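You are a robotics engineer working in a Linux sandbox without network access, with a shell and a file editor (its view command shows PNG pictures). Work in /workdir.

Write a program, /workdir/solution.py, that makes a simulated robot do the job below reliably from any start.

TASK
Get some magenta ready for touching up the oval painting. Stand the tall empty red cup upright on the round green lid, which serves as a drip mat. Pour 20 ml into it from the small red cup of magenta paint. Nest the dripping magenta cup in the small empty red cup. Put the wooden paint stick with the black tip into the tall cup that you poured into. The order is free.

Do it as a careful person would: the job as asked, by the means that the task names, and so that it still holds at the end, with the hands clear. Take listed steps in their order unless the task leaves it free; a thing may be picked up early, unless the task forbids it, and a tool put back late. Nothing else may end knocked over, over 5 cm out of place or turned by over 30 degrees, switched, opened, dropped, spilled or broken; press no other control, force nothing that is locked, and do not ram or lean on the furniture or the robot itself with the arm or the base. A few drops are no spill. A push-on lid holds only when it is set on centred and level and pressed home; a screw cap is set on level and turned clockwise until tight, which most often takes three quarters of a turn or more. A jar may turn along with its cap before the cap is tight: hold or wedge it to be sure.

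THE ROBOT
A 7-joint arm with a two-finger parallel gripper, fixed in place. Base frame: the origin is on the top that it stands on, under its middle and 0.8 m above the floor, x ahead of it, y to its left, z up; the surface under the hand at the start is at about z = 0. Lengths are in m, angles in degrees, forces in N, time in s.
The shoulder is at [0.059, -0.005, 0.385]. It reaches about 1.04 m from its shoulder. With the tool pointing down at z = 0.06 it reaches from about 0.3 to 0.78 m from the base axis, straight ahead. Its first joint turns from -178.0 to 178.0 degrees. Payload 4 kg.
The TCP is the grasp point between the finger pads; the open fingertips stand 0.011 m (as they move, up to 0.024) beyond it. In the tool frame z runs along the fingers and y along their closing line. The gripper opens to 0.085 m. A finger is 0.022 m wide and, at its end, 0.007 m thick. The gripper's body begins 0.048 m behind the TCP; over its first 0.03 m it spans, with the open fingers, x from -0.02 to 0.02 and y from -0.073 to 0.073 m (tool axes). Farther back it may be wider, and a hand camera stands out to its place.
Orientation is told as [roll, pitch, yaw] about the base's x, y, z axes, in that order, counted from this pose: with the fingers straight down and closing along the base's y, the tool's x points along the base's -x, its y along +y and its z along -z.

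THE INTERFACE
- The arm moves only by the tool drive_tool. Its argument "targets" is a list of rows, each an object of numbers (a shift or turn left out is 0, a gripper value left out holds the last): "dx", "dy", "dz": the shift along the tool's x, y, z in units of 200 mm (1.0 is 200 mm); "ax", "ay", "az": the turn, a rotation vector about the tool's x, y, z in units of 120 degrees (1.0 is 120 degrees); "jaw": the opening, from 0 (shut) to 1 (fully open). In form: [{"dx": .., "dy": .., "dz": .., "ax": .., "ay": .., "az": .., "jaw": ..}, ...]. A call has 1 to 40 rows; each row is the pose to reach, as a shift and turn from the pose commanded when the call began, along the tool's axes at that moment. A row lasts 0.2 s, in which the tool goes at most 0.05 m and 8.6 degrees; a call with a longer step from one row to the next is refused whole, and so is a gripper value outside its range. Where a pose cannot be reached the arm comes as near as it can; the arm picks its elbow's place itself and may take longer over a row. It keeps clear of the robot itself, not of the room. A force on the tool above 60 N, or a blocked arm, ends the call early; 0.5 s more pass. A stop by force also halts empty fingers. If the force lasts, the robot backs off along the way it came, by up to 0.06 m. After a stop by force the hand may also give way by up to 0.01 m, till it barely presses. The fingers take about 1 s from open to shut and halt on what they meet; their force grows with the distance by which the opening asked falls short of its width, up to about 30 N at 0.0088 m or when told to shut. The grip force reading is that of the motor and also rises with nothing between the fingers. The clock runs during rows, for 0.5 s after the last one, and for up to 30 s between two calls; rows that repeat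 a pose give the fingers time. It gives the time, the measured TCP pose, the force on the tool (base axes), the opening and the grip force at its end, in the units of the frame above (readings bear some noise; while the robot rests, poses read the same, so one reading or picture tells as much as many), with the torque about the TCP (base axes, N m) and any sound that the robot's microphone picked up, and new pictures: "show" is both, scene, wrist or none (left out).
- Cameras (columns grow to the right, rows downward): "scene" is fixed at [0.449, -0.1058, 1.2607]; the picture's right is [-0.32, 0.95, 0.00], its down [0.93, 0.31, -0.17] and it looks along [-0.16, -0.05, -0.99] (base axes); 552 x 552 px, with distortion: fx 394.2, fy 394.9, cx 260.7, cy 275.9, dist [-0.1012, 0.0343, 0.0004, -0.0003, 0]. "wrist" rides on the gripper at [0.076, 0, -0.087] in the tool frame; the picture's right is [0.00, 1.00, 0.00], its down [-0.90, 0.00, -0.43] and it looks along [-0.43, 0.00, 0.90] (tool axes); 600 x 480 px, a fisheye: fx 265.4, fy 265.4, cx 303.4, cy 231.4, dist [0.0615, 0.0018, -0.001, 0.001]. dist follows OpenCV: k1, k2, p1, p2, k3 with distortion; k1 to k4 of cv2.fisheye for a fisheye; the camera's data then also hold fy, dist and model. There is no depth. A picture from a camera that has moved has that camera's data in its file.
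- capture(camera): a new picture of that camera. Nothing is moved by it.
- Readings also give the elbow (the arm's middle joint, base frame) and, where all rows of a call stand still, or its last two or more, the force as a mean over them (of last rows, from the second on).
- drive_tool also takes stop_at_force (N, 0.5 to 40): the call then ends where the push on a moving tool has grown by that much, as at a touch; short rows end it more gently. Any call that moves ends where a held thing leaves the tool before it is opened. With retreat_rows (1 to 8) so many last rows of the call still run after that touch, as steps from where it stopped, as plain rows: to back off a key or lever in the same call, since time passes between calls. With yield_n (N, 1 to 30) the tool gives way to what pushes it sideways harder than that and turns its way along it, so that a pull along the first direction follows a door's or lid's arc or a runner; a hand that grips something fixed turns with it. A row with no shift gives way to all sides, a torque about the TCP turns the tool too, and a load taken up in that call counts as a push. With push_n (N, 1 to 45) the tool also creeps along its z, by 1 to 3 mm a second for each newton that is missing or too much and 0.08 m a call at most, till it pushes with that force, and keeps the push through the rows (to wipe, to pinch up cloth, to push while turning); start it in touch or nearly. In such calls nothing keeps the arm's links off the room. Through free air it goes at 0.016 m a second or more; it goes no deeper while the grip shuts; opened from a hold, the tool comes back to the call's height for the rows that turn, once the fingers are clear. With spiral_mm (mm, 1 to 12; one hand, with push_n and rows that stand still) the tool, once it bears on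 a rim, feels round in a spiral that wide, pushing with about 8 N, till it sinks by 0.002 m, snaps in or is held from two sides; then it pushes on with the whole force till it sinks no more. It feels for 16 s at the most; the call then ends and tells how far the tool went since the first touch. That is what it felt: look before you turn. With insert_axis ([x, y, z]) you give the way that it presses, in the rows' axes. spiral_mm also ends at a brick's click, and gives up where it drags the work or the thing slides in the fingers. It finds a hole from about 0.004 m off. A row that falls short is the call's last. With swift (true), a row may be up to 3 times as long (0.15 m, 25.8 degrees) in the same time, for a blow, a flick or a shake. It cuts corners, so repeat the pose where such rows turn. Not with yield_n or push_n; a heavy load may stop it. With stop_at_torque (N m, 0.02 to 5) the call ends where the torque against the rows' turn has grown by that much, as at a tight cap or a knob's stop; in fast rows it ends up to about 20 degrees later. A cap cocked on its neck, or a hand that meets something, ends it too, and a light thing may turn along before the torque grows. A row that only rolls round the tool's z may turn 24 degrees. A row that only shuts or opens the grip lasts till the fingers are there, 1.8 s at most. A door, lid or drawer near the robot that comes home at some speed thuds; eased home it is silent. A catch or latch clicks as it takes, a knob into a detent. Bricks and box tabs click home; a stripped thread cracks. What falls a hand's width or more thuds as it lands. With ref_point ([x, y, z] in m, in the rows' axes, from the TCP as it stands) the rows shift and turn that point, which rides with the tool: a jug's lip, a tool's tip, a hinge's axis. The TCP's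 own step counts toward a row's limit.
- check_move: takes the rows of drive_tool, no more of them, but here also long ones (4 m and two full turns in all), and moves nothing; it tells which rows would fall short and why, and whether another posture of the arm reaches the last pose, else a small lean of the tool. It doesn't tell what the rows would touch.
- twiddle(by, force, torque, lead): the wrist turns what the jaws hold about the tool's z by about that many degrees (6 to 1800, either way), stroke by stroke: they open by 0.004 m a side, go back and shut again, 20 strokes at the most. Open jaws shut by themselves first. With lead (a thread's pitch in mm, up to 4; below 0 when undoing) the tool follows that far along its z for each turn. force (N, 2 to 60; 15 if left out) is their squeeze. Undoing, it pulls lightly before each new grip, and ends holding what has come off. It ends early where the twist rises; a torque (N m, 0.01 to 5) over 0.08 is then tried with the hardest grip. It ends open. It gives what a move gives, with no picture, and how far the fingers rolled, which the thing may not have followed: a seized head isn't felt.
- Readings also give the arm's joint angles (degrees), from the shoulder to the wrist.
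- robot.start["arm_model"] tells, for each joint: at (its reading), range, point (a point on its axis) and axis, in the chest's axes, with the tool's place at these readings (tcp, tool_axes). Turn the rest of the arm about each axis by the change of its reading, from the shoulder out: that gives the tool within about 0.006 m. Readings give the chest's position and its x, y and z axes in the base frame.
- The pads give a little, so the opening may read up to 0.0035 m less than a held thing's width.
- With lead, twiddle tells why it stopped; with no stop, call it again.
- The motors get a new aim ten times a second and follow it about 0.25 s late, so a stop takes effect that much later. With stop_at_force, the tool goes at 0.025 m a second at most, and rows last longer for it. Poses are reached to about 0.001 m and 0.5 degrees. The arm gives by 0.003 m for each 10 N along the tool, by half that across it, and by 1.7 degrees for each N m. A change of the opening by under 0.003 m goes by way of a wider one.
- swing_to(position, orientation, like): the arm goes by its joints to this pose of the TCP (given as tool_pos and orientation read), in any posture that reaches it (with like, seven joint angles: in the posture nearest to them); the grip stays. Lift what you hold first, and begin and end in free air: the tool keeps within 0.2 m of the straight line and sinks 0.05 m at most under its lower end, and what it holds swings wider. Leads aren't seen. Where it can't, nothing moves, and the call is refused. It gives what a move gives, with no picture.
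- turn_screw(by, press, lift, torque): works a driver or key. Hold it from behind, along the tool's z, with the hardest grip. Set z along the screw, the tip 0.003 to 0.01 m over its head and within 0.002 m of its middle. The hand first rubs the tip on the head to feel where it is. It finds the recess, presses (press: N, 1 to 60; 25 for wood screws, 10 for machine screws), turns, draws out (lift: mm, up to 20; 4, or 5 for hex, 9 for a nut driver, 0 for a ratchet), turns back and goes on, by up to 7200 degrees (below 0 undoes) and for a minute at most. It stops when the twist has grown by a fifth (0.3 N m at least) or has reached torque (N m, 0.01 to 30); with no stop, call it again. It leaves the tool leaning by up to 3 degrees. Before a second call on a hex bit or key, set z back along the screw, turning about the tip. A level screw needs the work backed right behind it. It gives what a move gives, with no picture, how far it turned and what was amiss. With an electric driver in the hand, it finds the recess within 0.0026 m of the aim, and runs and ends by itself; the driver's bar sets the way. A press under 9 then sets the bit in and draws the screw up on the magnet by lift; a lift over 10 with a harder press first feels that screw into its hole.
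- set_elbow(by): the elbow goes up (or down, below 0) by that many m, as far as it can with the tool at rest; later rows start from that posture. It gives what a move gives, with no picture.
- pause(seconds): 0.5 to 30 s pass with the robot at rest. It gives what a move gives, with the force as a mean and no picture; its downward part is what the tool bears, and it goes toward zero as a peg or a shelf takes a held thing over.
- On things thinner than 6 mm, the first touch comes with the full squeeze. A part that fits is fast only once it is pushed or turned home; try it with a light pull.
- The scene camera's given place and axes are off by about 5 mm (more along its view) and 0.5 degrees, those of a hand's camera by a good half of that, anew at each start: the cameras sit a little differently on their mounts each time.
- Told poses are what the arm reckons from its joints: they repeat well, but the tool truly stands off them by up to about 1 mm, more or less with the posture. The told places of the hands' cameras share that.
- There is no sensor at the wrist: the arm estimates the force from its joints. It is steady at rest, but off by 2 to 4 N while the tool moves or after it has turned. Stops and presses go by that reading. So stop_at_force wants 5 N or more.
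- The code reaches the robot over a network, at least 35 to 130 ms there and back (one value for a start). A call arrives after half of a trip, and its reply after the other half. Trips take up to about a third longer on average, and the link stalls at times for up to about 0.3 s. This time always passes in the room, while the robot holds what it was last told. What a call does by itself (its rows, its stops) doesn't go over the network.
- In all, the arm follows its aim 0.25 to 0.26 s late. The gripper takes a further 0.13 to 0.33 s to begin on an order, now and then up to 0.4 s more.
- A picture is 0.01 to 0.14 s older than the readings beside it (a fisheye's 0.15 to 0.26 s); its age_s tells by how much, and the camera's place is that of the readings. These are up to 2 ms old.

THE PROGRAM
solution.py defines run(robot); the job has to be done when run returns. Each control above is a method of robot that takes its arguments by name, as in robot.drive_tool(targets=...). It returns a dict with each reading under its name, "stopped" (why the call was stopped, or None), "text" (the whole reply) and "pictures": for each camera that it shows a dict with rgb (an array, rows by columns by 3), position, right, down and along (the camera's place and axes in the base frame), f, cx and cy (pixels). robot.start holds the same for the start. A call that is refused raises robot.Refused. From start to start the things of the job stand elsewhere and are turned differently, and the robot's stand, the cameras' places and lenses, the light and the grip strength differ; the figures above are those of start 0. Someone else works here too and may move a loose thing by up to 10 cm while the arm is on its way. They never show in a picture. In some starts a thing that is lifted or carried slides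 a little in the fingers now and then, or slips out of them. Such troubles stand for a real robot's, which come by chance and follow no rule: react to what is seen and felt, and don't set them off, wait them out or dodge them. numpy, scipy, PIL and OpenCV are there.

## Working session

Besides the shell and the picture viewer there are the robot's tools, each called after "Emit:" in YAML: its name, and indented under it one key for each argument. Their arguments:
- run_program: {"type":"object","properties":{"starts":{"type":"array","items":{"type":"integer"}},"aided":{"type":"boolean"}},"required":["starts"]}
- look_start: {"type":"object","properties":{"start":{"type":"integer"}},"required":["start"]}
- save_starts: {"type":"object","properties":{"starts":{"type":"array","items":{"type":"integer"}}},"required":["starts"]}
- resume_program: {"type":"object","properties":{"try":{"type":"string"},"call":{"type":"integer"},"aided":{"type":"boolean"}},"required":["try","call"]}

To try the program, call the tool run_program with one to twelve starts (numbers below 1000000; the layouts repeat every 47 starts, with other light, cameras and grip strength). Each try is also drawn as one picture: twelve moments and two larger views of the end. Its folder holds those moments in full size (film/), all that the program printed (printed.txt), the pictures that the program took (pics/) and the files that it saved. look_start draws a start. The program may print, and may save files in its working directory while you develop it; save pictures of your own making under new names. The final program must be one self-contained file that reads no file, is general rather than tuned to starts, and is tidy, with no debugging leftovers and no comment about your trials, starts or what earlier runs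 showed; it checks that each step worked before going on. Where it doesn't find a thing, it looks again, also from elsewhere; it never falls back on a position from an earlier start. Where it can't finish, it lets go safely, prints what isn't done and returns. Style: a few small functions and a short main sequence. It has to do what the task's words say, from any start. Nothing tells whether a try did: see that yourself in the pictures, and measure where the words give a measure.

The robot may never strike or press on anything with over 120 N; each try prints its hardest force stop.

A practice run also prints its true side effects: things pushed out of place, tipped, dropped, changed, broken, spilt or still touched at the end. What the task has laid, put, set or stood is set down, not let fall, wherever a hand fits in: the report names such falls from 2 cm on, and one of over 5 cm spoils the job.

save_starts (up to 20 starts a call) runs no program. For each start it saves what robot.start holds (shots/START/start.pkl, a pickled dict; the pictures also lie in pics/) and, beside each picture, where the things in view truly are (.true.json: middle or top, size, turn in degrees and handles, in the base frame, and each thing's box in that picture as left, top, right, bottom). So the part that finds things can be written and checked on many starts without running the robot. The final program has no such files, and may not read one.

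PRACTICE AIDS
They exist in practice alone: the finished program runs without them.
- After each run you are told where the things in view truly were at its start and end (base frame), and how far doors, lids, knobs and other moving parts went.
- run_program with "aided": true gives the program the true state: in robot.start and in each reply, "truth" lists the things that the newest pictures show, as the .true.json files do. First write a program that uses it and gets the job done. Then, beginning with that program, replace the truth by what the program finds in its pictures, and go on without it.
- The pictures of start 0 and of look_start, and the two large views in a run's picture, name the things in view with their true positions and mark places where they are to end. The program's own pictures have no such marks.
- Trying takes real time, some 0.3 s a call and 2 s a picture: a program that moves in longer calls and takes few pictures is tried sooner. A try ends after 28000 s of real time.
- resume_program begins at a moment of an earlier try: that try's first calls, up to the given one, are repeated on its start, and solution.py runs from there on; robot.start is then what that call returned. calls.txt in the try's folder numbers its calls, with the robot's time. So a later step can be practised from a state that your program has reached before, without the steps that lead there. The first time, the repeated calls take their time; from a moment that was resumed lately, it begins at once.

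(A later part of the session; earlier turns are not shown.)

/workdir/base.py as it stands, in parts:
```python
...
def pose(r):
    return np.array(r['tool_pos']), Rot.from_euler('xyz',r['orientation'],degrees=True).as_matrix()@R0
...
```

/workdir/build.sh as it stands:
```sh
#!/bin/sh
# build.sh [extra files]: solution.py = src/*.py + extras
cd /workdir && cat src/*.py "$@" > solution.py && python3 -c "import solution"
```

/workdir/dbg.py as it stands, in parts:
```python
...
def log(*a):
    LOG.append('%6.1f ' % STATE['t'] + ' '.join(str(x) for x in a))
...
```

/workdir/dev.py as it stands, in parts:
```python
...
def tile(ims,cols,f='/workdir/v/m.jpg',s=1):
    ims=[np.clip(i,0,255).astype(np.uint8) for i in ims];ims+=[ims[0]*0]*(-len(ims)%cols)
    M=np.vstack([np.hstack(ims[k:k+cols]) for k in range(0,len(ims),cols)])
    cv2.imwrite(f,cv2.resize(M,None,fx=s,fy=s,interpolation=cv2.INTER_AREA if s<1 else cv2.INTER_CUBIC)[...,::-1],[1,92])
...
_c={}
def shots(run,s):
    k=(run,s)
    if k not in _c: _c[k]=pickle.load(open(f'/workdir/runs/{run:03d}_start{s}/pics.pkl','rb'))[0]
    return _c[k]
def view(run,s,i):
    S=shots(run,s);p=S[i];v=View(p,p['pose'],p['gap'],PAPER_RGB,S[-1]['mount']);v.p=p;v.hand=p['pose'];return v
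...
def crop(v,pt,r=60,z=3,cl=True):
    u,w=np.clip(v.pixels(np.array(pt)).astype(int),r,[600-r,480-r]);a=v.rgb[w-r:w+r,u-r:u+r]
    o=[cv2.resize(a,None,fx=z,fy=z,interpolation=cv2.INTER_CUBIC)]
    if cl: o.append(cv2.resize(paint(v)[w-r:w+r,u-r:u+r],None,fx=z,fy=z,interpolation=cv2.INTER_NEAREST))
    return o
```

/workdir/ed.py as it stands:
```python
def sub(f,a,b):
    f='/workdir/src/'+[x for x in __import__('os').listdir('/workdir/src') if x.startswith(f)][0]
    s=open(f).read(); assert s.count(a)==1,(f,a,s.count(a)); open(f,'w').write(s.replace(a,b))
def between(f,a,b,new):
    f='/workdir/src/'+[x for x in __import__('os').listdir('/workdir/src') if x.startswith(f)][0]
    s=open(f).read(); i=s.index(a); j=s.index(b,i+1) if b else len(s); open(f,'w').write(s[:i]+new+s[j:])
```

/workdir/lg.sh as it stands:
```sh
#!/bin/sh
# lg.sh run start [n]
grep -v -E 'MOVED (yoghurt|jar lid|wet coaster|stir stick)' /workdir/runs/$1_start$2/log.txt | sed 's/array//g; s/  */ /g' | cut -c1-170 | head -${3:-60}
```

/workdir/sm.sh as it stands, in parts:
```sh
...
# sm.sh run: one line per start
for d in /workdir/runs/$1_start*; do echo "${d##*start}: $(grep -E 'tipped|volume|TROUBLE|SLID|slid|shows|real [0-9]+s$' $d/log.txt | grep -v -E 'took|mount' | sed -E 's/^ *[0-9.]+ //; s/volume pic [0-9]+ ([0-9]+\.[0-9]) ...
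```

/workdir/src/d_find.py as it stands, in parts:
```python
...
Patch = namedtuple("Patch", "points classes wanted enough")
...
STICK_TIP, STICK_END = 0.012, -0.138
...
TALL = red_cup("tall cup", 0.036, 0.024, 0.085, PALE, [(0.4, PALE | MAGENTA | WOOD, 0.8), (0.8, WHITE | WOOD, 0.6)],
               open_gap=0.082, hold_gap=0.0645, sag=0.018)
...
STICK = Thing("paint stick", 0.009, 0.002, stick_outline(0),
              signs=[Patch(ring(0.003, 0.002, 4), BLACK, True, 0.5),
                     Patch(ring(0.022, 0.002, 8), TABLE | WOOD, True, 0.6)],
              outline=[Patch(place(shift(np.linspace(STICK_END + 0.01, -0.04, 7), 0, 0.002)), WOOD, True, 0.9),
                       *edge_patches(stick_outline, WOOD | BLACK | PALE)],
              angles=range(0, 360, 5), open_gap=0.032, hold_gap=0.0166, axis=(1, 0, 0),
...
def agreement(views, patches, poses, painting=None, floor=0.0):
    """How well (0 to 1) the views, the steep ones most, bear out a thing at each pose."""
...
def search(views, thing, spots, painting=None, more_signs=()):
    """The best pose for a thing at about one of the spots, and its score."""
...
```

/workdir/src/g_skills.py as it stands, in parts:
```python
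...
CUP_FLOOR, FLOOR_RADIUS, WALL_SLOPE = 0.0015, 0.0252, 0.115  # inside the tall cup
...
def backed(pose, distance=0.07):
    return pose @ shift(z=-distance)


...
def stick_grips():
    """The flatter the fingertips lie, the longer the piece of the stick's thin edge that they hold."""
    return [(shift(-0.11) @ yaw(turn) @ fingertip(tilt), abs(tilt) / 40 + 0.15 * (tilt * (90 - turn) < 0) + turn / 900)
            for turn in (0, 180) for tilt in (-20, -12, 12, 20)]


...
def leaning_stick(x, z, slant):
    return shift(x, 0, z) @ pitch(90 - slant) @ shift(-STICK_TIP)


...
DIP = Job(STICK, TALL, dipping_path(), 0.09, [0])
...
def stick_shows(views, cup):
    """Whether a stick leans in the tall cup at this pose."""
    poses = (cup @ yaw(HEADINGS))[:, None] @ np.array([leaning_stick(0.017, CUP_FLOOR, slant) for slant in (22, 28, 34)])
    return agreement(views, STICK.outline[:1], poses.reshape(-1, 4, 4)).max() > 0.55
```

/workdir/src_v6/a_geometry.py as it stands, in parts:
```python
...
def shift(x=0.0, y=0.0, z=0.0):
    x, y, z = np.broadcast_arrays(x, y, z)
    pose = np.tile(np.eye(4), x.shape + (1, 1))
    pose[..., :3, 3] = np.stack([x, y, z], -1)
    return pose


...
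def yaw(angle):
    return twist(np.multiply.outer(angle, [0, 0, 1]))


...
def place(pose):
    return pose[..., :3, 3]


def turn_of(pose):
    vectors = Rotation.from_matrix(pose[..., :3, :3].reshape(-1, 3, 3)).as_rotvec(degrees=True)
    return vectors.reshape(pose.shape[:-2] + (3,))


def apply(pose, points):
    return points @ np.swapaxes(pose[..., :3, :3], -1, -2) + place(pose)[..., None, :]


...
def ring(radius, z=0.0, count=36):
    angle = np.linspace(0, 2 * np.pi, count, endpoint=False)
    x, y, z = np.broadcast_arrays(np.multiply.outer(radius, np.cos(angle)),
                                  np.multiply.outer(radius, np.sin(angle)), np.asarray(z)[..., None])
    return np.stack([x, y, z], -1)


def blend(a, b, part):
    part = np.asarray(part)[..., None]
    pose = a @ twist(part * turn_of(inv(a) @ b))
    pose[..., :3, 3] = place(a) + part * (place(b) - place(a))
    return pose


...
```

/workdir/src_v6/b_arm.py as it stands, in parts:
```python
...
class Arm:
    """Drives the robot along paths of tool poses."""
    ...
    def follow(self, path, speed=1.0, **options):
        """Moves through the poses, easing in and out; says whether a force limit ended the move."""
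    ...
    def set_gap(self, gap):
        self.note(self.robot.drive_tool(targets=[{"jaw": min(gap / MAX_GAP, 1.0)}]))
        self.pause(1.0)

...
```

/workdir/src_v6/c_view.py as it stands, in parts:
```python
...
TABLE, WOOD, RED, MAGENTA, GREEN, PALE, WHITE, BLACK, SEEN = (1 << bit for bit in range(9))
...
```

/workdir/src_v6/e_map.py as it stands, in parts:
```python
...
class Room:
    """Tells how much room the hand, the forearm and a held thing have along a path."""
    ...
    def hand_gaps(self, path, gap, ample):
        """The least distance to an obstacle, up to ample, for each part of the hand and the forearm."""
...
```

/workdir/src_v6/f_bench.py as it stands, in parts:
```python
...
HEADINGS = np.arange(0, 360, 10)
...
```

View /workdir/runs/050_start20/film.png

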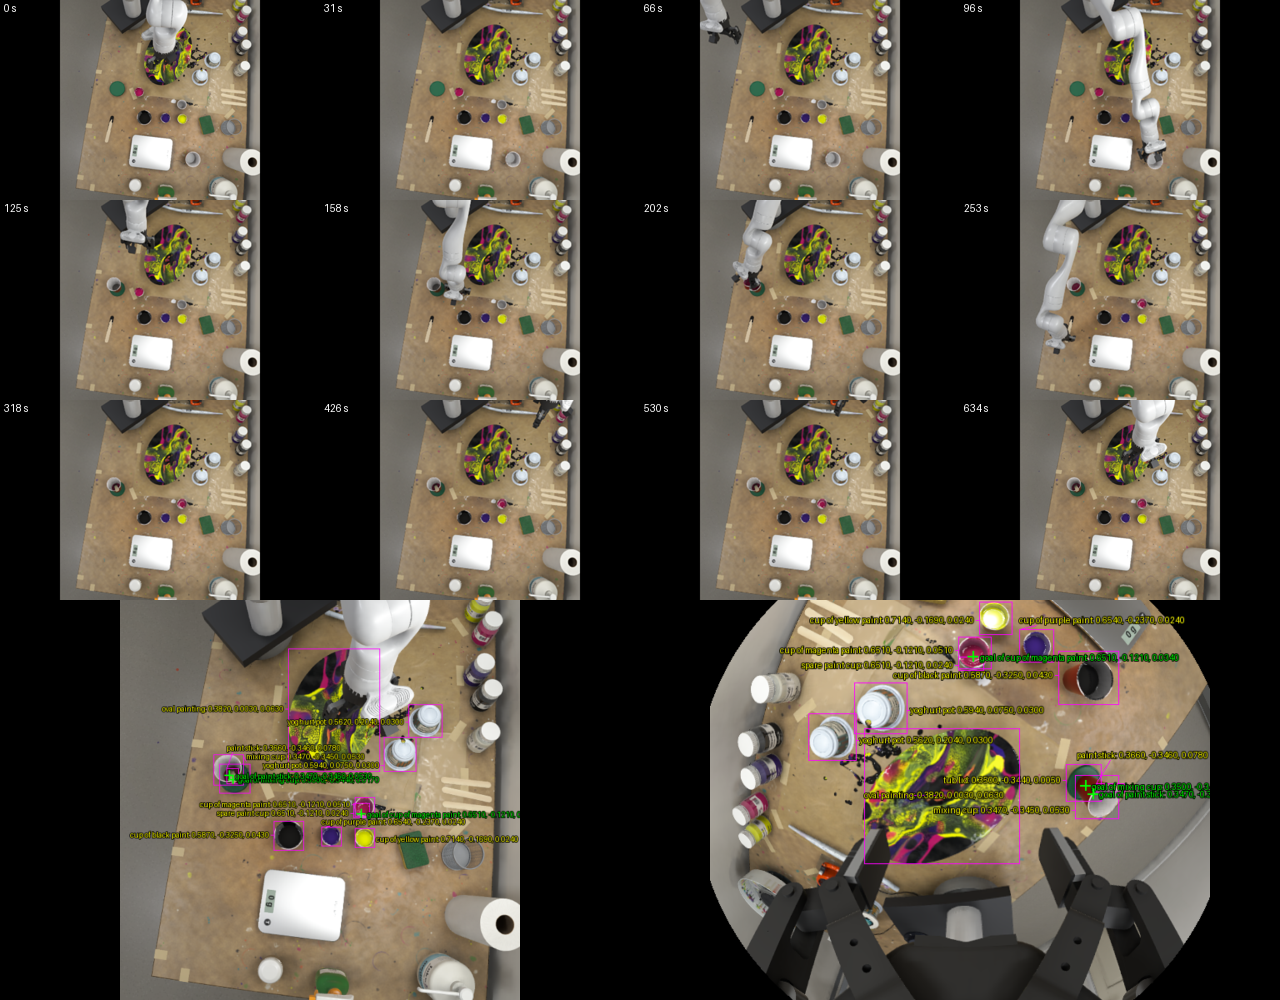

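```bash
cd /workdir; cat dev.py; cat t24.py; grep -h 'MOVED mixing' runs/0[345]*/log.txt | sed 's/  */ /g' | awk '{print}' | sort -u -k5 | head -60
```

```text
import pickle,glob,time,sys,os
src=''.join(open(f).read() for f in sorted(glob.glob('/workdir/src/*.py')))
exec(compile(src,'src','exec'))
np.set_printoptions(precision=3,suppress=True,linewidth=200)
def load(f,mount=None):
    if mount is None: mount=mount_error(load(f,np.eye(4))[0][:15])
    pics,T=pickle.load(open(f,'rb'));paper=PAPER_RGB;V=[]
    for p in pics:
        v=View(p,p['pose'],p['gap'],paper,mount);paper=v.paper;v.tag=p['tag'];v.hand=p['pose'];V.append(v)
    return V,T
def paint(v):
    im=np.zeros(v.classes.shape+(3,),np.uint8);im[v.classes&SEEN>0]=(0,0,160)
    for b,c in((TABLE,(150,110,60)),(WOOD,(255,220,120)),(RED,(255,0,0)),(MAGENTA,(255,0,255)),(GREEN,(0,200,0)),(BLACK,(40,40,40)),(PALE,(220,220,220))): im[v.classes&b>0]=c
    return cv2.resize(im,v.rgb.shape[1::-1],interpolation=cv2.INTER_AREA)
def tile(ims,cols,f='/workdir/v/m.jpg',s=1):
    ims=[np.clip(i,0,255).astype(np.uint8) for i in ims];ims+=[ims[0]*0]*(-len(ims)%cols)
    M=np.vstack([np.hstack(ims[k:k+cols]) for k in range(0,len(ims),cols)])
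    cv2.imwrite(f,cv2.resize(M,None,fx=s,fy=s,interpolation=cv2.INTER_AREA if s<1 else cv2.INTER_CUBIC)[...,::-1],[1,92])
NAMES = {TALL: 'mixing cup', SPARE: 'spare paint cup', PAINT: 'cup of magenta paint', LID: 'tub lid', STICK: 'paint stick', PAINTING: 'oval painting'}
_c={}
def shots(run,s):
    k=(run,s)
    if k not in _c: _c[k]=pickle.load(open(f'/workdir/runs/{run:03d}_start{s}/pics.pkl','rb'))[0]
    return _c[k]
def view(run,s,i):
    S=shots(run,s);p=S[i];v=View(p,p['pose'],p['gap'],PAPER_RGB,S[-1]['mount']);v.p=p;v.hand=p['pose'];return v
def tpose(v,th):
    t=v.p['truth'][NAMES[th]]
    if th is STICK: return shift(*t['centre'][:2])@yaw(t['yaw']+90)@shift(-(STICK_TIP+STICK_END)/2)
    return shift(*t['centre'][:2],0 if th is PAINTING else round(t['centre'][2]-th.height/2,3))@yaw(t['yaw'])
def crop(v,pt,r=60,z=3,cl=True):
    u,w=np.clip(v.pixels(np.array(pt)).astype(int),r,[600-r,480-r]);a=v.rgb[w-r:w+r,u-r:u+r]
    o=[cv2.resize(a,None,fx=z,fy=z,interpolation=cv2.INTER_CUBIC)]
    if cl: o.append(cv2.resize(paint(v)[w-r:w+r,u-r:u+r],None,fx=z,fy=z,interpolation=cv2.INTER_NEAREST))
    return o
exec(open('dev.py').read())
run,s=int(sys.argv[1]),int(sys.argv[2])
ims=[]
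for i in map(int,sys.argv[3:]):
    v=view(run,s,i); ims+=[v.rgb,paint(v)]
tile(ims,2 if len(ims)<5 else 4,s=1 if len(ims)<5 else .7)
 219.7 MOVED mixing cup [-0.021, 0.754, 0.053] -> [-0.021, 0.738, 0.053] tilt 0
 77.0 MOVED mixing cup [0.023, -0.502, 0.043] -> [0.086, -0.515, 0.043] tilt 0
 80.6 MOVED mixing cup [0.12, -0.488, 0.043] -> [0.16, -0.428, 0.043] tilt 0
 288.1 MOVED mixing cup [0.194, -0.2, 0.053] -> [0.201, -0.198, 0.053] tilt 0
 247.7 MOVED mixing cup [0.213, -0.318, 0.053] -> [0.206, -0.328, 0.053] tilt 0
 190.8 MOVED mixing cup [0.224, -0.301, 0.058] -> [0.213, -0.318, 0.053] tilt 0
 182.3 MOVED mixing cup [0.224, -0.304, 0.053] -> [0.224, -0.301, 0.058] tilt 17
 307.9 MOVED mixing cup [0.227, -0.219, 0.053] -> [0.221, -0.221, 0.053] tilt 0
 302.7 MOVED mixing cup [0.252, -0.364, 0.053] -> [0.253, -0.372, 0.053] tilt 0
 330.1 MOVED mixing cup [0.318, -0.383, 0.053] -> [0.323, -0.379, 0.053] tilt 0
 313.1 MOVED mixing cup [0.726, 0.05, 0.053] -> [0.723, 0.053, 0.053] tilt 0
 318.6 MOVED mixing cup [0.735, 0.005, 0.053] -> [0.726, 0.011, 0.053] tilt 0
 89.0 MOVED mixing cup [0.826, -0.184, 0.043] -> [0.82, -0.236, 0.043] tilt 0
 81.5 MOVED mixing cup [0.826, -0.184, 0.043] -> [0.846, -0.248, 0.043] tilt 0
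 83.1 MOVED mixing cup [0.891, -0.199, 0.043] -> [0.84, -0.251, 0.043] tilt 0
 85.6 MOVED mixing cup [0.921, -0.349, 0.043] -> [1.002, -0.323, 0.043] tilt 0
 88.3 MOVED mixing cup [0.931, -0.173, 0.043] -> [0.979, -0.193, 0.043] tilt 0
 87.2 MOVED mixing cup [0.947, -0.152, 0.043] -> [0.909, -0.177, 0.042] tilt 0
 94.6 MOVED mixing cup [0.977, -0.306, 0.043] -> [0.984, -0.248, 0.043] tilt 0
```

```bash
cd /workdir && cat > t40.py <<'EOF'
exec(open('dev.py').read())
import re
ims=[]
for run in map(int,sys.argv[1].split(',')):
  for d in sorted(glob.glob(f'runs/{run:03d}_start*')):
    s=int(d.split('start')[1]); L=open(d+'/log.txt').read()
    for m in re.finditer(r'search tall cup pic (\d+).*\n.*stick shows (\w+)',L):
        i=int(m[1]); V=[view(run,s,k) for k in (i-1,i)]
        cup=shots(run,s)[i]['poses']['tall cup']; cup=search(V,TALL,place(cup)+np.mgrid[-0.02:0.02:0.004, -0.02:0.02:0.004, 0:1].reshape(3, -1).T)[0]
        poses = (cup @ yaw(HEADINGS))[:, None] @ np.array([leaning_stick(0.017, CUP_FLOOR, slant) for slant in (22, 28, 34)])
        sc=agreement(V, STICK.outline[:1], poses.reshape(-1, 4, 4)).max()
        print(run,s,i,m[2],'%.2f'%sc)
        if len(sys.argv)>2 and str(s) in sys.argv[2:]:
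            for v in V: ims+=crop(v,place(cup)+[0,0,.09],r=75,z=2)
if ims: tile(ims,4)
EOF
python3 t40.py 50,49 20 23 9
```

```text
50 15 47 True 0.95
50 20 43 False 0.40
50 21 43 True 0.64
50 23 67 True 0.87
50 24 58 True 0.79
50 27 43 True 0.63
50 28 43 True 0.95
50 3 51 True 0.95
50 47 49 True 0.95
50 54 59 True 0.95
50 9 49 True 0.95
49 1 46 True 0.87
49 11 47 True 0.63
49 12 43 True 0.79
49 17 50 True 0.80
49 18 62 True 0.71
49 2 43 True 0.55
49 38 61 True 0.71
49 4 47 True 0.70
49 41 51 True 0.54
49 5 43 True 0.56
49 6 43 True 0.71
```

View /workdir/v/m.jpg

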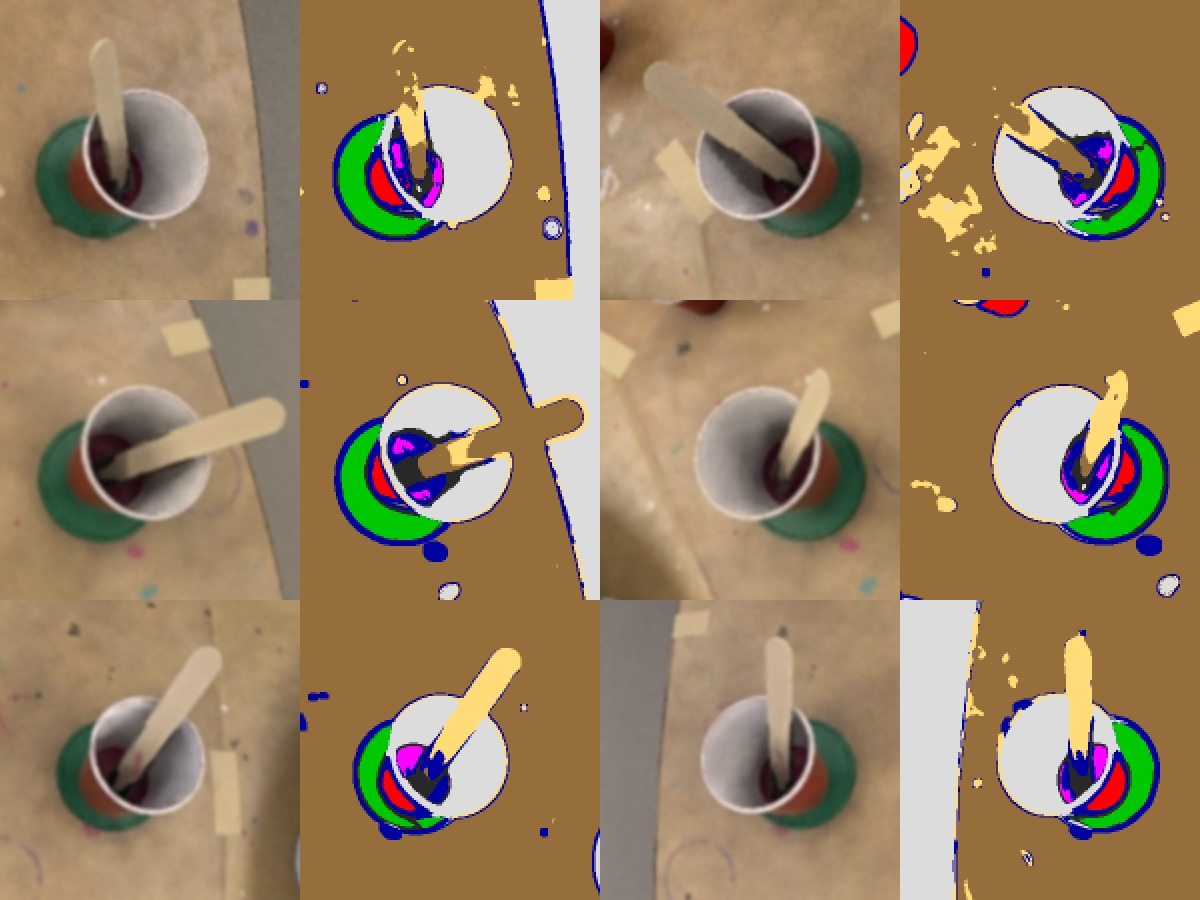

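```bash
cd /workdir && cat > t41.py <<'EOF'
exec(open('dev.py').read())
import re
for run in map(int,sys.argv[1].split(',')):
  for d in sorted(glob.glob(f'runs/{run:03d}_start*')):
    s=int(d.split('start')[1]); L=open(d+'/log.txt').read(); out=[]
    for m in re.finditer(r'released\n(?:.*MOVED.*\n)?.*search tall cup pic (\d+)|volume pic (\d+)',L):
        i=int(m[1] or m[2]); V=[view(run,s,k) for k in ((i-1,i) if m[1] else (i,))]
        cup=shots(run,s)[i]['poses']['tall cup']; cup=search(V,TALL,place(cup)+np.mgrid[-0.02:0.02:0.004, -0.02:0.02:0.004, 0:1].reshape(3, -1).T)[0]
        if cup is None: continue
        mouth=Patch(ring(np.array([0.012,0.02,0.028]),TALL.height,60).reshape(-1,3),WOOD|TABLE,True,1)
        out.append('%s%d: %.3f'%('p' if m[2] else '',i,agreement(V,[mouth],cup[None])[0]))
    print(run,s,out)
    _c.clear()
EOF
python3 t41.py 50,49
```

```text
50 15 ['20: 0.000', 'p32: 0.000', 'p36: 0.000', '47: 0.174']
50 19 []
50 20 ['20: 0.000', 'p32: 0.000', '43: 0.177']
50 21 ['20: 0.000', 'p32: 0.000', '43: 0.158']
50 23 ['20: 0.000', 'p56: 0.000', '67: 0.210']
50 24 ['26: 0.000', 'p38: 0.000', '58: 0.163']
50 27 ['20: 0.000', 'p32: 0.000', '43: 0.195']
50 28 ['20: 0.000', 'p32: 0.050', '43: 0.239']
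50 3 ['26: 0.000', 'p39: 0.000', '51: 0.169']
50 47 ['26: 0.000', 'p38: 0.000', '49: 0.220']
50 54 ['36: 0.011', 'p48: 0.011', '59: 0.264']
50 9 ['26: 0.000', 'p38: 0.000', '49: 0.175']
49 1 ['20: 0.000', 'p34: 0.000', '46: 0.164']
49 11 ['20: 0.000', 'p32: 0.000', '47: 0.170']
49 12 ['20: 0.000', 'p32: 0.000', '43: 0.137']
49 17 ['26: 0.000', 'p38: 0.000', '50: 0.182']
49 18 ['26: 0.000', 'p47: 0.000', 'p51: 0.017', '62: 0.244']
49 2 ['20: 0.000', 'p32: 0.000', '43: 0.190']
49 38 ['26: 0.000', 'p50: 0.000', '61: 0.189']
49 4 ['20: 0.000', 'p32: 0.000', '47: 0.197']
49 41 ['20: 0.000', 'p32: 0.000']
49 5 ['20: 0.000', 'p32: 0.000', '43: 0.233']
49 6 ['20: 0.000', 'p32: 0.000', '43: 0.152']
49 7 ['24: 0.000', 'p36: 0.000']
```

```bash
cd /workdir && for d in runs/050_start* runs/049_start*; do echo "== $d: $(grep -A8 'took paint' $d/log.txt | grep -E 'approach|hold|MOVED mix' | tail -n 3 | sed -E 's/array//g; s/  */ /g; s/q \[[^]]*\]//; s/approach #[0-9/]* cost [0-9.]*//; s/hold paint stick pic [0-9]* gap//; s/^ *[0-9.]+ //' | tr '\n' '|' | cut -c1-300)"; done; cat > t42.py <<'EOF'
exec(open('dev.py').read())
R=Room(ring(0.036,0.085,200))
for g,d in stick_grips():
    P=DIP.path@g
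    print(np.round(turn_of(g)),'tilt %.0f'%np.degrees(np.arccos(-P[-1][2,2])),'gap hold %.1f open %.1f'%tuple(1e3*R.hand_gaps([*P,backed(P[-1])],gp,.05)[:-5].min() for gp in (.018,.032)))
EOF
python3 t42.py
```

```text
== runs/050_start15:  0.0184 track 0.98 [-0.4 -0.1 2. ] [ 0.1 0.2 -0.1] err (([0.4, 0.6, 1.1]), 0) nom 0 | swivel -43 tilt -54  | 0.0184 track 0.41 [-1.3 0.2 -0.7] [-2.2 1.2 -1.4] err (([0.5, 0.5, 1.4]), 32) nom 32 |
== runs/050_start19: 
== runs/050_start20:  0.0183 track 0.99 [-1.5 0. 1.4] [ 0.4 -0.4 -0.1] err (([ 1. , -1.1, 1.1]), 0) nom 0 | swivel 80 tilt 78  spin| 0.0183 track 0.98 [ 1.9 -3. 2.5] [-0.9 -1.8 -1.5] err (([-0.2, -0.7, 0.8]), 13) nom 15 |
== runs/050_start21:  0.0185 track 0.99 [ 0.3 0.3 -1.1] [ 0.4 -0.5 -0.1] err (([ 1.2, 1.1, -0.9]), 1) nom 1 | swivel -42 tilt -78  | 0.0185 track 0.90 [ 0.4 -0.7 2.1] [-0.7 0.8 0.4] err (([ 0.2, 2.7, -0. ]), 8) nom 9 |
== runs/050_start23:  0.0183 track 0.97 [-1.2 -0.9 1.1] [-1.4 0. -0.2] err (([-0.1, -2.5, -0.1]), 2) nom 1 | swivel -112 tilt 54  spin| 0.0183 track 0.98 [ 0.2 1.4 -0.7] [ 1.4 -0.1 0.2] err (([-0.9, -1.9, 0.8]), 37) nom 37 |
== runs/050_start24:  0.0181 track 0.48 [-9.3 -1.2 0.4] [ 2.8 14.1 1.6] err (([-1.3, 1.3, -3.5]), 40) nom 45 SLID| swivel -50 tilt -41  | 0.0181 track 0.47 [ 0.5 -0.3 1.5] [-1.1 1.3 -0.6] err (([-1.5, 0.1, -1.1]), 43) nom 47 |
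== runs/050_start27:  0.0183 track 0.95 [-0.5 -0.2 -1. ] [-0.7 0.9 0.2] err (([-1.3, 0.5, -1.2]), 0) nom 1 | swivel -98 tilt 55  spin| 0.0183 track 0.91 [ 0.1 -1.1 0.5] [-0.2 -0.2 -0.5] err (([-1.8, -1. , -0.3]), 37) nom 36 |
== runs/050_start28:  0.0185 track 0.97 [-0.4 0.5 -0.6] [1.4 0.3 0.5] err (([-0.3, 0.6, -1.8]), 1) nom 2 | swivel 63 tilt -54  | 0.0185 track 0.66 [-1. 0.4 0.1] [2.2 1.2 0.2] err (([ 0.3, -1.6, -1.5]), 32) nom 34 |
== runs/050_start3:  swivel 54 tilt -53  | 0.0184 track 0.43 [-0.8 -0.2 3. ] [-2. 0.5 -0.7] err (([-1.6, -0.3, -1.2]), 32) nom 33 | swivel 54 tilt -53  |
== runs/050_start47:  swivel -50 tilt 50  spin| 0.018 track 0.93 [ 1.1 -1.3 -0.2] [-0.3 -2.9 -0.8] err (([ 1.2, -1. , 2.7]), 43) nom 44 |MOVED mixing cup [0.726, 0.05, 0.053] -> [0.723, 0.053, 0.053] tilt 0|
== runs/050_start54:  0.0185 track 0.98 [-0.2 0.9 -0.1] [-0.2 0.2 0.7] err (([ 1.2, 0.9, -1. ]), 2) nom 1 | swivel 73 tilt 55  spin| 0.0185 track 0.95 [ 1.2 0.1 -0.4] [ 1.2 -0.3 -0.7] err (([-0.5, 0.9, -1.8]), 36) nom 36 |
== runs/050_start9:  swivel -46 tilt 54  spin| 0.018 track 0.92 [-1.7 2.3 -2.1] [1.7 1.5 0.4] err (([ 3.9, -0.4, 1.2]), 37) nom 35 |MOVED mixing cup [0.735, 0.005, 0.053] -> [0.726, 0.011, 0.053] tilt 0|
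== runs/049_start1:  0.018 track 0.67 [-0.6 0.8 -3.6] [ 1.2 2.6 -0.5] err (([-2.5, -0.9, -2.1]), 35) nom 34 SLID| swivel -57 tilt -52  | 0.0185 track 0.67 [-1.4 0.5 -2. ] [2.9 1.4 1.8] err (([ 1.8, 1.2, -5.2]), 35) nom 36 |
== runs/049_start11:  0.0184 track 0.99 [-0.1 -0.2 -0.1] [-1.4 -0.4 0.6] err (([ 0.4, -0.5, -0.7]), 1) nom 2 | swivel -75 tilt -86  | 0.0184 track 0.93 [-0.2 -0.4 -0.6] [ 0.3 -0.1 -0.3] err (([-0.7, 0.8, -1. ]), 0) nom 1 |
== runs/049_start12:  0.0183 track 0.92 [-0.1 1.7 2. ] [ 1.6 0.7 -0.5] err (([0.9, 1.5, 0.1]), 1) nom 1 | swivel -38 tilt -53  | 0.018 track 0.48 [-2.2 -1.5 -2.7] [-3.3 1.3 -0.6] err (([1.4, 1.8, 1.7]), 32) nom 33 |
== runs/049_start17:  swivel 60 tilt -48  | 0.018 track 0.66 [-1.7 -1.4 -1.6] [-2.8 0.8 -0.1] err (([-1.2, -1.2, 2.3]), 40) nom 39 |MOVED mixing cup [0.318, -0.383, 0.053] -> [0.323, -0.379, 0.053] tilt 0|
== runs/049_start18:  0.0183 track 0.98 [ 1.2 -0.4 -2.2] [-0.3 0.6 -0.3] err (([-2.4, -1.7, -2.7]), 1) nom 1 | swivel -98 tilt 55  spin| 0.0183 track 0.95 [ 0.5 -0.1 -2.8] [ 0.5 0.5 -0.1] err (([-1.2, 0.6, -5.6]), 37) nom 36 |
== runs/049_start2:  0.0184 track 0.99 [-0.6 -0.4 -1.4] [-0.3 0.9 -0.3] err (([ 1.3, -1.9, -1.4]), 1) nom 2 | swivel 106 tilt 79  spin| 0.0184 track 0.94 [3.1 1.9 0.1] [-3.2 -0.8 1.5] err (([-1.5, -0.9, -2.4]), 13) nom 13 |
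== runs/049_start38:  0.0179 track 0.95 [-0.8 0.9 1.5] [ 0.4 -0.2 0.5] err (([-0.2, -1. , -0.1]), 0) nom 0 | swivel -111 tilt 54  spin| 0.0184 track 0.92 [-0.1 0. 0.1] [ 0. -0.1 0.1] err (([-2. , -1.5, 1.5]), 37) nom 37 |
== runs/049_start4:  0.0179 track 0.94 [-1.3 0.5 -0.2] [ 0.4 1.5 -0. ] err (([-0. , 0.9, -1.8]), 0) nom 2 | swivel 57 tilt -52  | 0.0179 track 0.61 [ 0.9 -1. 2.1] [ 1.8 -0.3 1.7] err (([-1.3, -1.9, 1.8]), 32) nom 34 |
== runs/049_start41:  0.0182 track 0.29 [1.4 2.5 1.6] [ 1.8 -0.8 -0.2] err (([-0.9, 0.6, -0.3]), 0) nom 0 | swivel 142 tilt 86  spin| 0.0182 track 0.23 [-0.3 -0.5 -3.2] [ 0.4 -3.9 0.4] err (([-2.2, 0.4, 6. ]), 13) nom 5 |
== runs/049_start5:  swivel 115 tilt 54  spin| 0.0181 track 0.92 [ 0.3 -0.4 0.5] [ 1.2 -0. -0.6] err (([ 2.8, -0.4, 1.8]), 37) nom 37 |MOVED mixing cup [0.227, -0.219, 0.053] -> [0.221, -0.221, 0.053] tilt 0|
== runs/049_start6:  0.018 track 0.98 [ 0.5 -0.3 -0.8] [ 1.8 -1.4 0.1] err (([ 1. , 0.9, -0.7]), 0) nom 2 | swivel -70 tilt -80  | 0.018 track 0.95 [-1.3 1.7 -1.1] [-0.6 0.8 -0.7] err (([ 0.3, -0.3, -2.4]), 7) nom 7 |
== runs/049_start7: 
[177.   0. -31.] tilt 86 gap hold 27.8 open 27.8
[179.   0. -19.] tilt 78 gap hold 32.8 open 33.1
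[179.   0.  19.] tilt 54 gap hold 17.8 open 17.0
[177.   0.  31.] tilt 46 gap hold 20.2 open 19.2
[  0. 160.  -0.] tilt 46 gap hold 20.2 open 19.2
[  0. 168.  -0.] tilt 54 gap hold 17.8 open 17.0
[  -0. -168.   -0.] tilt 78 gap hold 32.8 open 33.1
[  -0. -160.   -0.] tilt 86 gap hold 28.2 open 28.2
```

```bash
cd /workdir && cat > e2.py <<'EOF'
from ed import *
between('g','def stick_shows',None,'''def stick_shows(views, cup):
    """Whether the colour of wood shows in the white mouth of the tall cup at this pose."""
    mouth = Patch(ring(np.array([0.012, 0.02, 0.028]), TALL.height, 60).reshape(-1, 3), WOOD | TABLE, True, 1)
    return agreement(views, [mouth], cup[None])[0] > 0.09
''')
EOF
PYTHONPATH=. python3 e2.py; tail -n 22 runs/050_start9/calls.txt | cut -c1-200; ./lg.sh 050 9 100 | tail -n 12;  tail -n 22 runs/050_start21/calls.txt | cut -c1-100
```

```text
160 292.0 s drive_tool
161 294.6 s drive_tool
162 295.9 s drive_tool
163 297.4 s drive_tool
164 299.0 s pause
165 299.1 s capture
166 301.9 s drive_tool
167 302.0 s capture
168 304.3 s check_move
169 310.3 s drive_tool
170 310.4 s capture
171 314.5 s drive_tool
172 318.6 s drive_tool
173 319.8 s drive_tool
174 321.4 s pause
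175 323.8 s drive_tool
176 323.8 s check_move
177 327.0 s drive_tool
178 327.1 s capture
179 327.2 s check_move
180 329.6 s drive_tool
181 329.7 s capture
 294.6 stop: stopped in row 10: the force on the tool changed by as much as was ask [0.589, 0.0288, 0.0251]
 299.0 took paint stick 0.018 4.5 real 27s
 301.9 hold paint stick pic 46 gap 0.0184 track 0.87 [-1.5 -0.1 1.3] [-1. 0. 0.5] err (([1.2, 2.9, 0.2]), 0) nom 1 
 310.3 approach #0/141 cost 0.00 swivel -46 tilt 54 q [ 28 28 17 90 14 46 -54] spin
 310.3 hold paint stick pic 47 gap 0.018 track 0.92 [-1.7 2.3 -2.1] [1.7 1.5 0.4] err (([ 3.9, -0.4, 1.2]), 37) nom 35 
 310.3 confirm tall cup pic 47 True 0.86 (([-2.3, -0. , -0.5]), 0)
 318.6 MOVED mixing cup [0.735, 0.005, 0.053] -> [0.726, 0.011, 0.053] tilt 0
 323.8 released
 329.6 search tall cup pic 49 0.78 (([-0.7, -1.1, -0.5]), 0)
 329.6 stick shows True
 329.6 confirm green lid pic 49 True 0.88 (([-0.9, -1.7, 0. ]), 0)
 329.6 real 958s
135 258.5 s drive_tool
136 261.4 s drive_tool
137 262.5 s drive_tool
138 264.6 s drive_tool
139 266.2 s pause
140 266.2 s capture
141 269.0 s drive_tool
142 269.1 s capture
143 271.1 s check_move
144 276.5 s drive_tool
145 276.5 s capture
146 282.1 s drive_tool
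147 286.2 s drive_tool
148 287.4 s drive_tool
149 288.9 s pause
150 291.3 s drive_tool
151 291.3 s check_move
152 297.3 s drive_tool
153 297.3 s capture
154 297.4 s check_move
155 300.2 s drive_tool
156 300.3 s capture
```

```bash
cd /workdir && cat > p50.py <<'EOF'

def run(robot):
    r = robot.capture(camera='wrist')
    print(r['tool_pos'], r['orientation'])
    for t in r['truth']:
        if t['name'] in ('paint stick', 'mixing cup', 'tub lid'): print({k: v for k, v in t.items() if k != 'box'})
EOF
./build.sh p50.py
```

```text
(no output)
```

Emit:
resume_program:
  try: "050_start9"
  call: 172
  aided: true

```text
start 9: the program crashed; ended at 319 s after 1 calls; force stops 0; side effects: stick black is still touched; picture: runs/051_start9/film.png
truly, at the start (base frame, m): mixing cup middle [0.12, -0.488, 0.043], turned -16.0 degrees; tub lid middle [0.734, 0.009, 0.005], turned -146.0 degrees; cup of magenta paint middle [0.446, -0.406, 0.024], turned -32.0 degrees; spare paint cup middle [0.444, -0.225, 0.024], turned 49.0 degrees; paint stick middle [0.563, -0.004, 0.001], turned 142.0 degrees; oval painting middle [0.682, -0.273, 0.063], turned 165.0 degrees; cup of black paint middle [0.305, -0.185, 0.043], turned 180.0 degrees; cup of purple paint middle [0.32, -0.295, 0.024], turned 111.0 degrees; cup of yellow paint middle [0.325, -0.385, 0.024], turned 110.0 degrees; yoghurt pot middle [0.583, -0.473, 0.03], turned -37.0 degrees
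truly, at the end (base frame, m): mixing cup middle [0.726, 0.011, 0.053], turned 132.0 degrees; tub lid middle [0.734, 0.009, 0.005], turned -146.0 degrees; cup of magenta paint middle [0.444, -0.226, 0.051], turned -54.0 degrees; spare paint cup middle [0.444, -0.226, 0.024], turned 49.0 degrees; paint stick middle [0.744, -0.003, 0.083], turned 59.0 degrees; yoghurt pot middle [0.672, -0.208, 0.03], turned 80.0 degrees; oval painting middle [0.682, -0.273, 0.063], turned 165.0 degrees; mouth tube middle [1.021, -0.271, 0.011], turned -176.0 degrees
truly, parts that move: small spray bottle trigger turns from 0 (shut) to 20 (open) degrees: -0 at the start, -0 to -0 on the way, -0 at the end; medium pump slides from 0 (shut) to 13 (open) mm: -0 at the start, -0 to -0 on the way, -0 at the end; dial turns from 0 (shut) to 355 (open) degrees: 0 at the start, 0 to 0 on the way, 0 at the end; kitchen scale tare button slides from 0 (shut) to 2 (open) mm: -0 at the start, -0 to -0 on the way, -0 at the end
Traceback (most recent call last):
  File "solution.py", line 1313, in run
    print(r['tool_pos'], r['orientation'])
          ~^^^^^^^^^^^^
KeyError: 'tool_pos'
```

```bash
cd /workdir && python3 - <<'EOF'
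exec(open('dev.py').read())
g=shots(50,9)[48]['grip']
open('p50.py','w').write('''
def run(robot):
    np.set_printoptions(precision=4, suppress=True)
    grip=np.array(%r)
    arm=Arm(robot)
    F=arm.pose@inv(grip)@inv(DIP.path[0])
    P=F@DIP.path@grip
    def show(tag):
        T={t['name']:t for t in arm.reply['truth']}
        s,c=T['paint stick'],T['mixing cup']
        print(tag,'nom',place(inv(F)@arm.pose@inv(grip)@shift(STICK_TIP)),'stick',apply(inv(F),np.array([s['centre']]))[0],s['tilt'],s['yaw'],'nom mid',place(inv(F)@arm.pose@inv(grip)@shift(-.063)),'cup',apply(inv(F),np.array([c['centre']]))[0],c['tilt'])
    show('start')
    for p in (.5,.7,.85,1):
        arm.follow([blend(P[0],P[1],p)],.3); show(p)
    for p in (.33,.66,1):
        arm.follow([blend(P[1],P[2],p)],.3); show(1+p)
    arm.set_gap(.032); show('open')
'''%g.tolist())
EOF
./build.sh p50.py
```

```text
(no output)
```

Emit:
resume_program:
  try: "050_start9"
  call: 171
  aided: true

```text
start 9: the program ran to its end; ended at 328 s after 9 calls; force stops 0; side effects: none; picture: runs/052_start9/film.png
truly, at the start (base frame, m): mixing cup middle [0.12, -0.488, 0.043], turned -16.0 degrees; tub lid middle [0.734, 0.009, 0.005], turned -146.0 degrees; cup of magenta paint middle [0.446, -0.406, 0.024], turned -32.0 degrees; spare paint cup middle [0.444, -0.225, 0.024], turned 49.0 degrees; paint stick middle [0.563, -0.004, 0.001], turned 142.0 degrees; oval painting middle [0.682, -0.273, 0.063], turned 165.0 degrees; cup of black paint middle [0.305, -0.185, 0.043], turned 180.0 degrees; cup of purple paint middle [0.32, -0.295, 0.024], turned 111.0 degrees; cup of yellow paint middle [0.325, -0.385, 0.024], turned 110.0 degrees; yoghurt pot middle [0.583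, -0.473, 0.03], turned -37.0 degrees
truly, at the end (base frame, m): mixing cup middle [0.727, 0.011, 0.053], turned 133.0 degrees; tub lid middle [0.734, 0.009, 0.005], turned -146.0 degrees; cup of magenta paint middle [0.444, -0.226, 0.051], turned -54.0 degrees; spare paint cup middle [0.444, -0.226, 0.024], turned 49.0 degrees; paint stick middle [0.743, 0.001, 0.078], turned 62.0 degrees; yoghurt pot middle [0.672, -0.208, 0.03], turned 80.0 degrees; oval painting middle [0.682, -0.273, 0.063], turned 165.0 degrees; mouth tube middle [1.021, -0.271, 0.011], turned -176.0 degrees
truly, parts that move: small spray bottle trigger turns from 0 (shut) to 20 (open) degrees: -0 at the start, -0 to -0 on the way, -0 at the end; medium pump slides from 0 (shut) to 13 (open) mm: -0 at the start, -0 to -0 on the way, -0 at the end; dial turns from 0 (shut) to 355 (open) degrees: 0 at the start, 0 to 0 on the way, 0 at the end; kitchen scale tare button slides from 0 (shut) to 2 (open) mm: -0 at the start, -0 to -0 on the way, -0 at the end
start nom [0.004 0.    0.125] stick [-0.0107  0.0012  0.1958] 80 60.0 nom mid [-0.0116  0.      0.1984] cup [-0.0036 -0.0009  0.0428] 0
0.5 nom [ 0.0058 -0.0003  0.0693] stick [-0.008   0.0007  0.1398] 80 60.0 nom mid [-0.0098 -0.0004  0.1427] cup [-0.0036 -0.0009  0.0428] 0
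0.7 nom [0.0067 0.0001 0.0482] stick [-0.0072  0.0013  0.1188] 80 60.0 nom mid [-0.0089  0.0001  0.1216] cup [-0.0036 -0.0009  0.0428] 0
0.85 nom [0.0075 0.0003 0.0311] stick [-0.0064  0.0018  0.1018] 80 60.0 nom mid [-0.0081  0.0003  0.1045] cup [-0.0036 -0.0009  0.0428] 0
1 nom [0.0071 0.0002 0.0155] stick [-0.0073  0.0014  0.0858] 80 60.0 nom mid [-0.0085  0.0001  0.0889] cup [-0.0036 -0.0009  0.0428] 0
1.33 nom [ 0.0097 -0.0005  0.0113] stick [-0.0095  0.0013  0.0808] 76 60.0 nom mid [-0.0109 -0.0001  0.0834] cup [-0.0036 -0.0009  0.0428] 0
1.6600000000000001 nom [ 0.0106 -0.0004  0.0086] stick [-0.0126  0.0006  0.0768] 72 60.0 nom mid [-0.0148 -0.0006  0.0792] cup [-0.0036 -0.0009  0.0428] 0
2 nom [0.0116 0.0008 0.006 ] stick [-0.0145  0.0019  0.0728] 64 59.0 nom mid [-0.0189  0.0007  0.0745] cup [ 0.0063 -0.0021  0.0427] 0
open nom [0.0117 0.0009 0.0056] stick [-0.0125 -0.0015  0.0678] 57 62.0 nom mid [-0.0188  0.0008  0.0741] cup [ 0.0063 -0.0021  0.0427] 0
```

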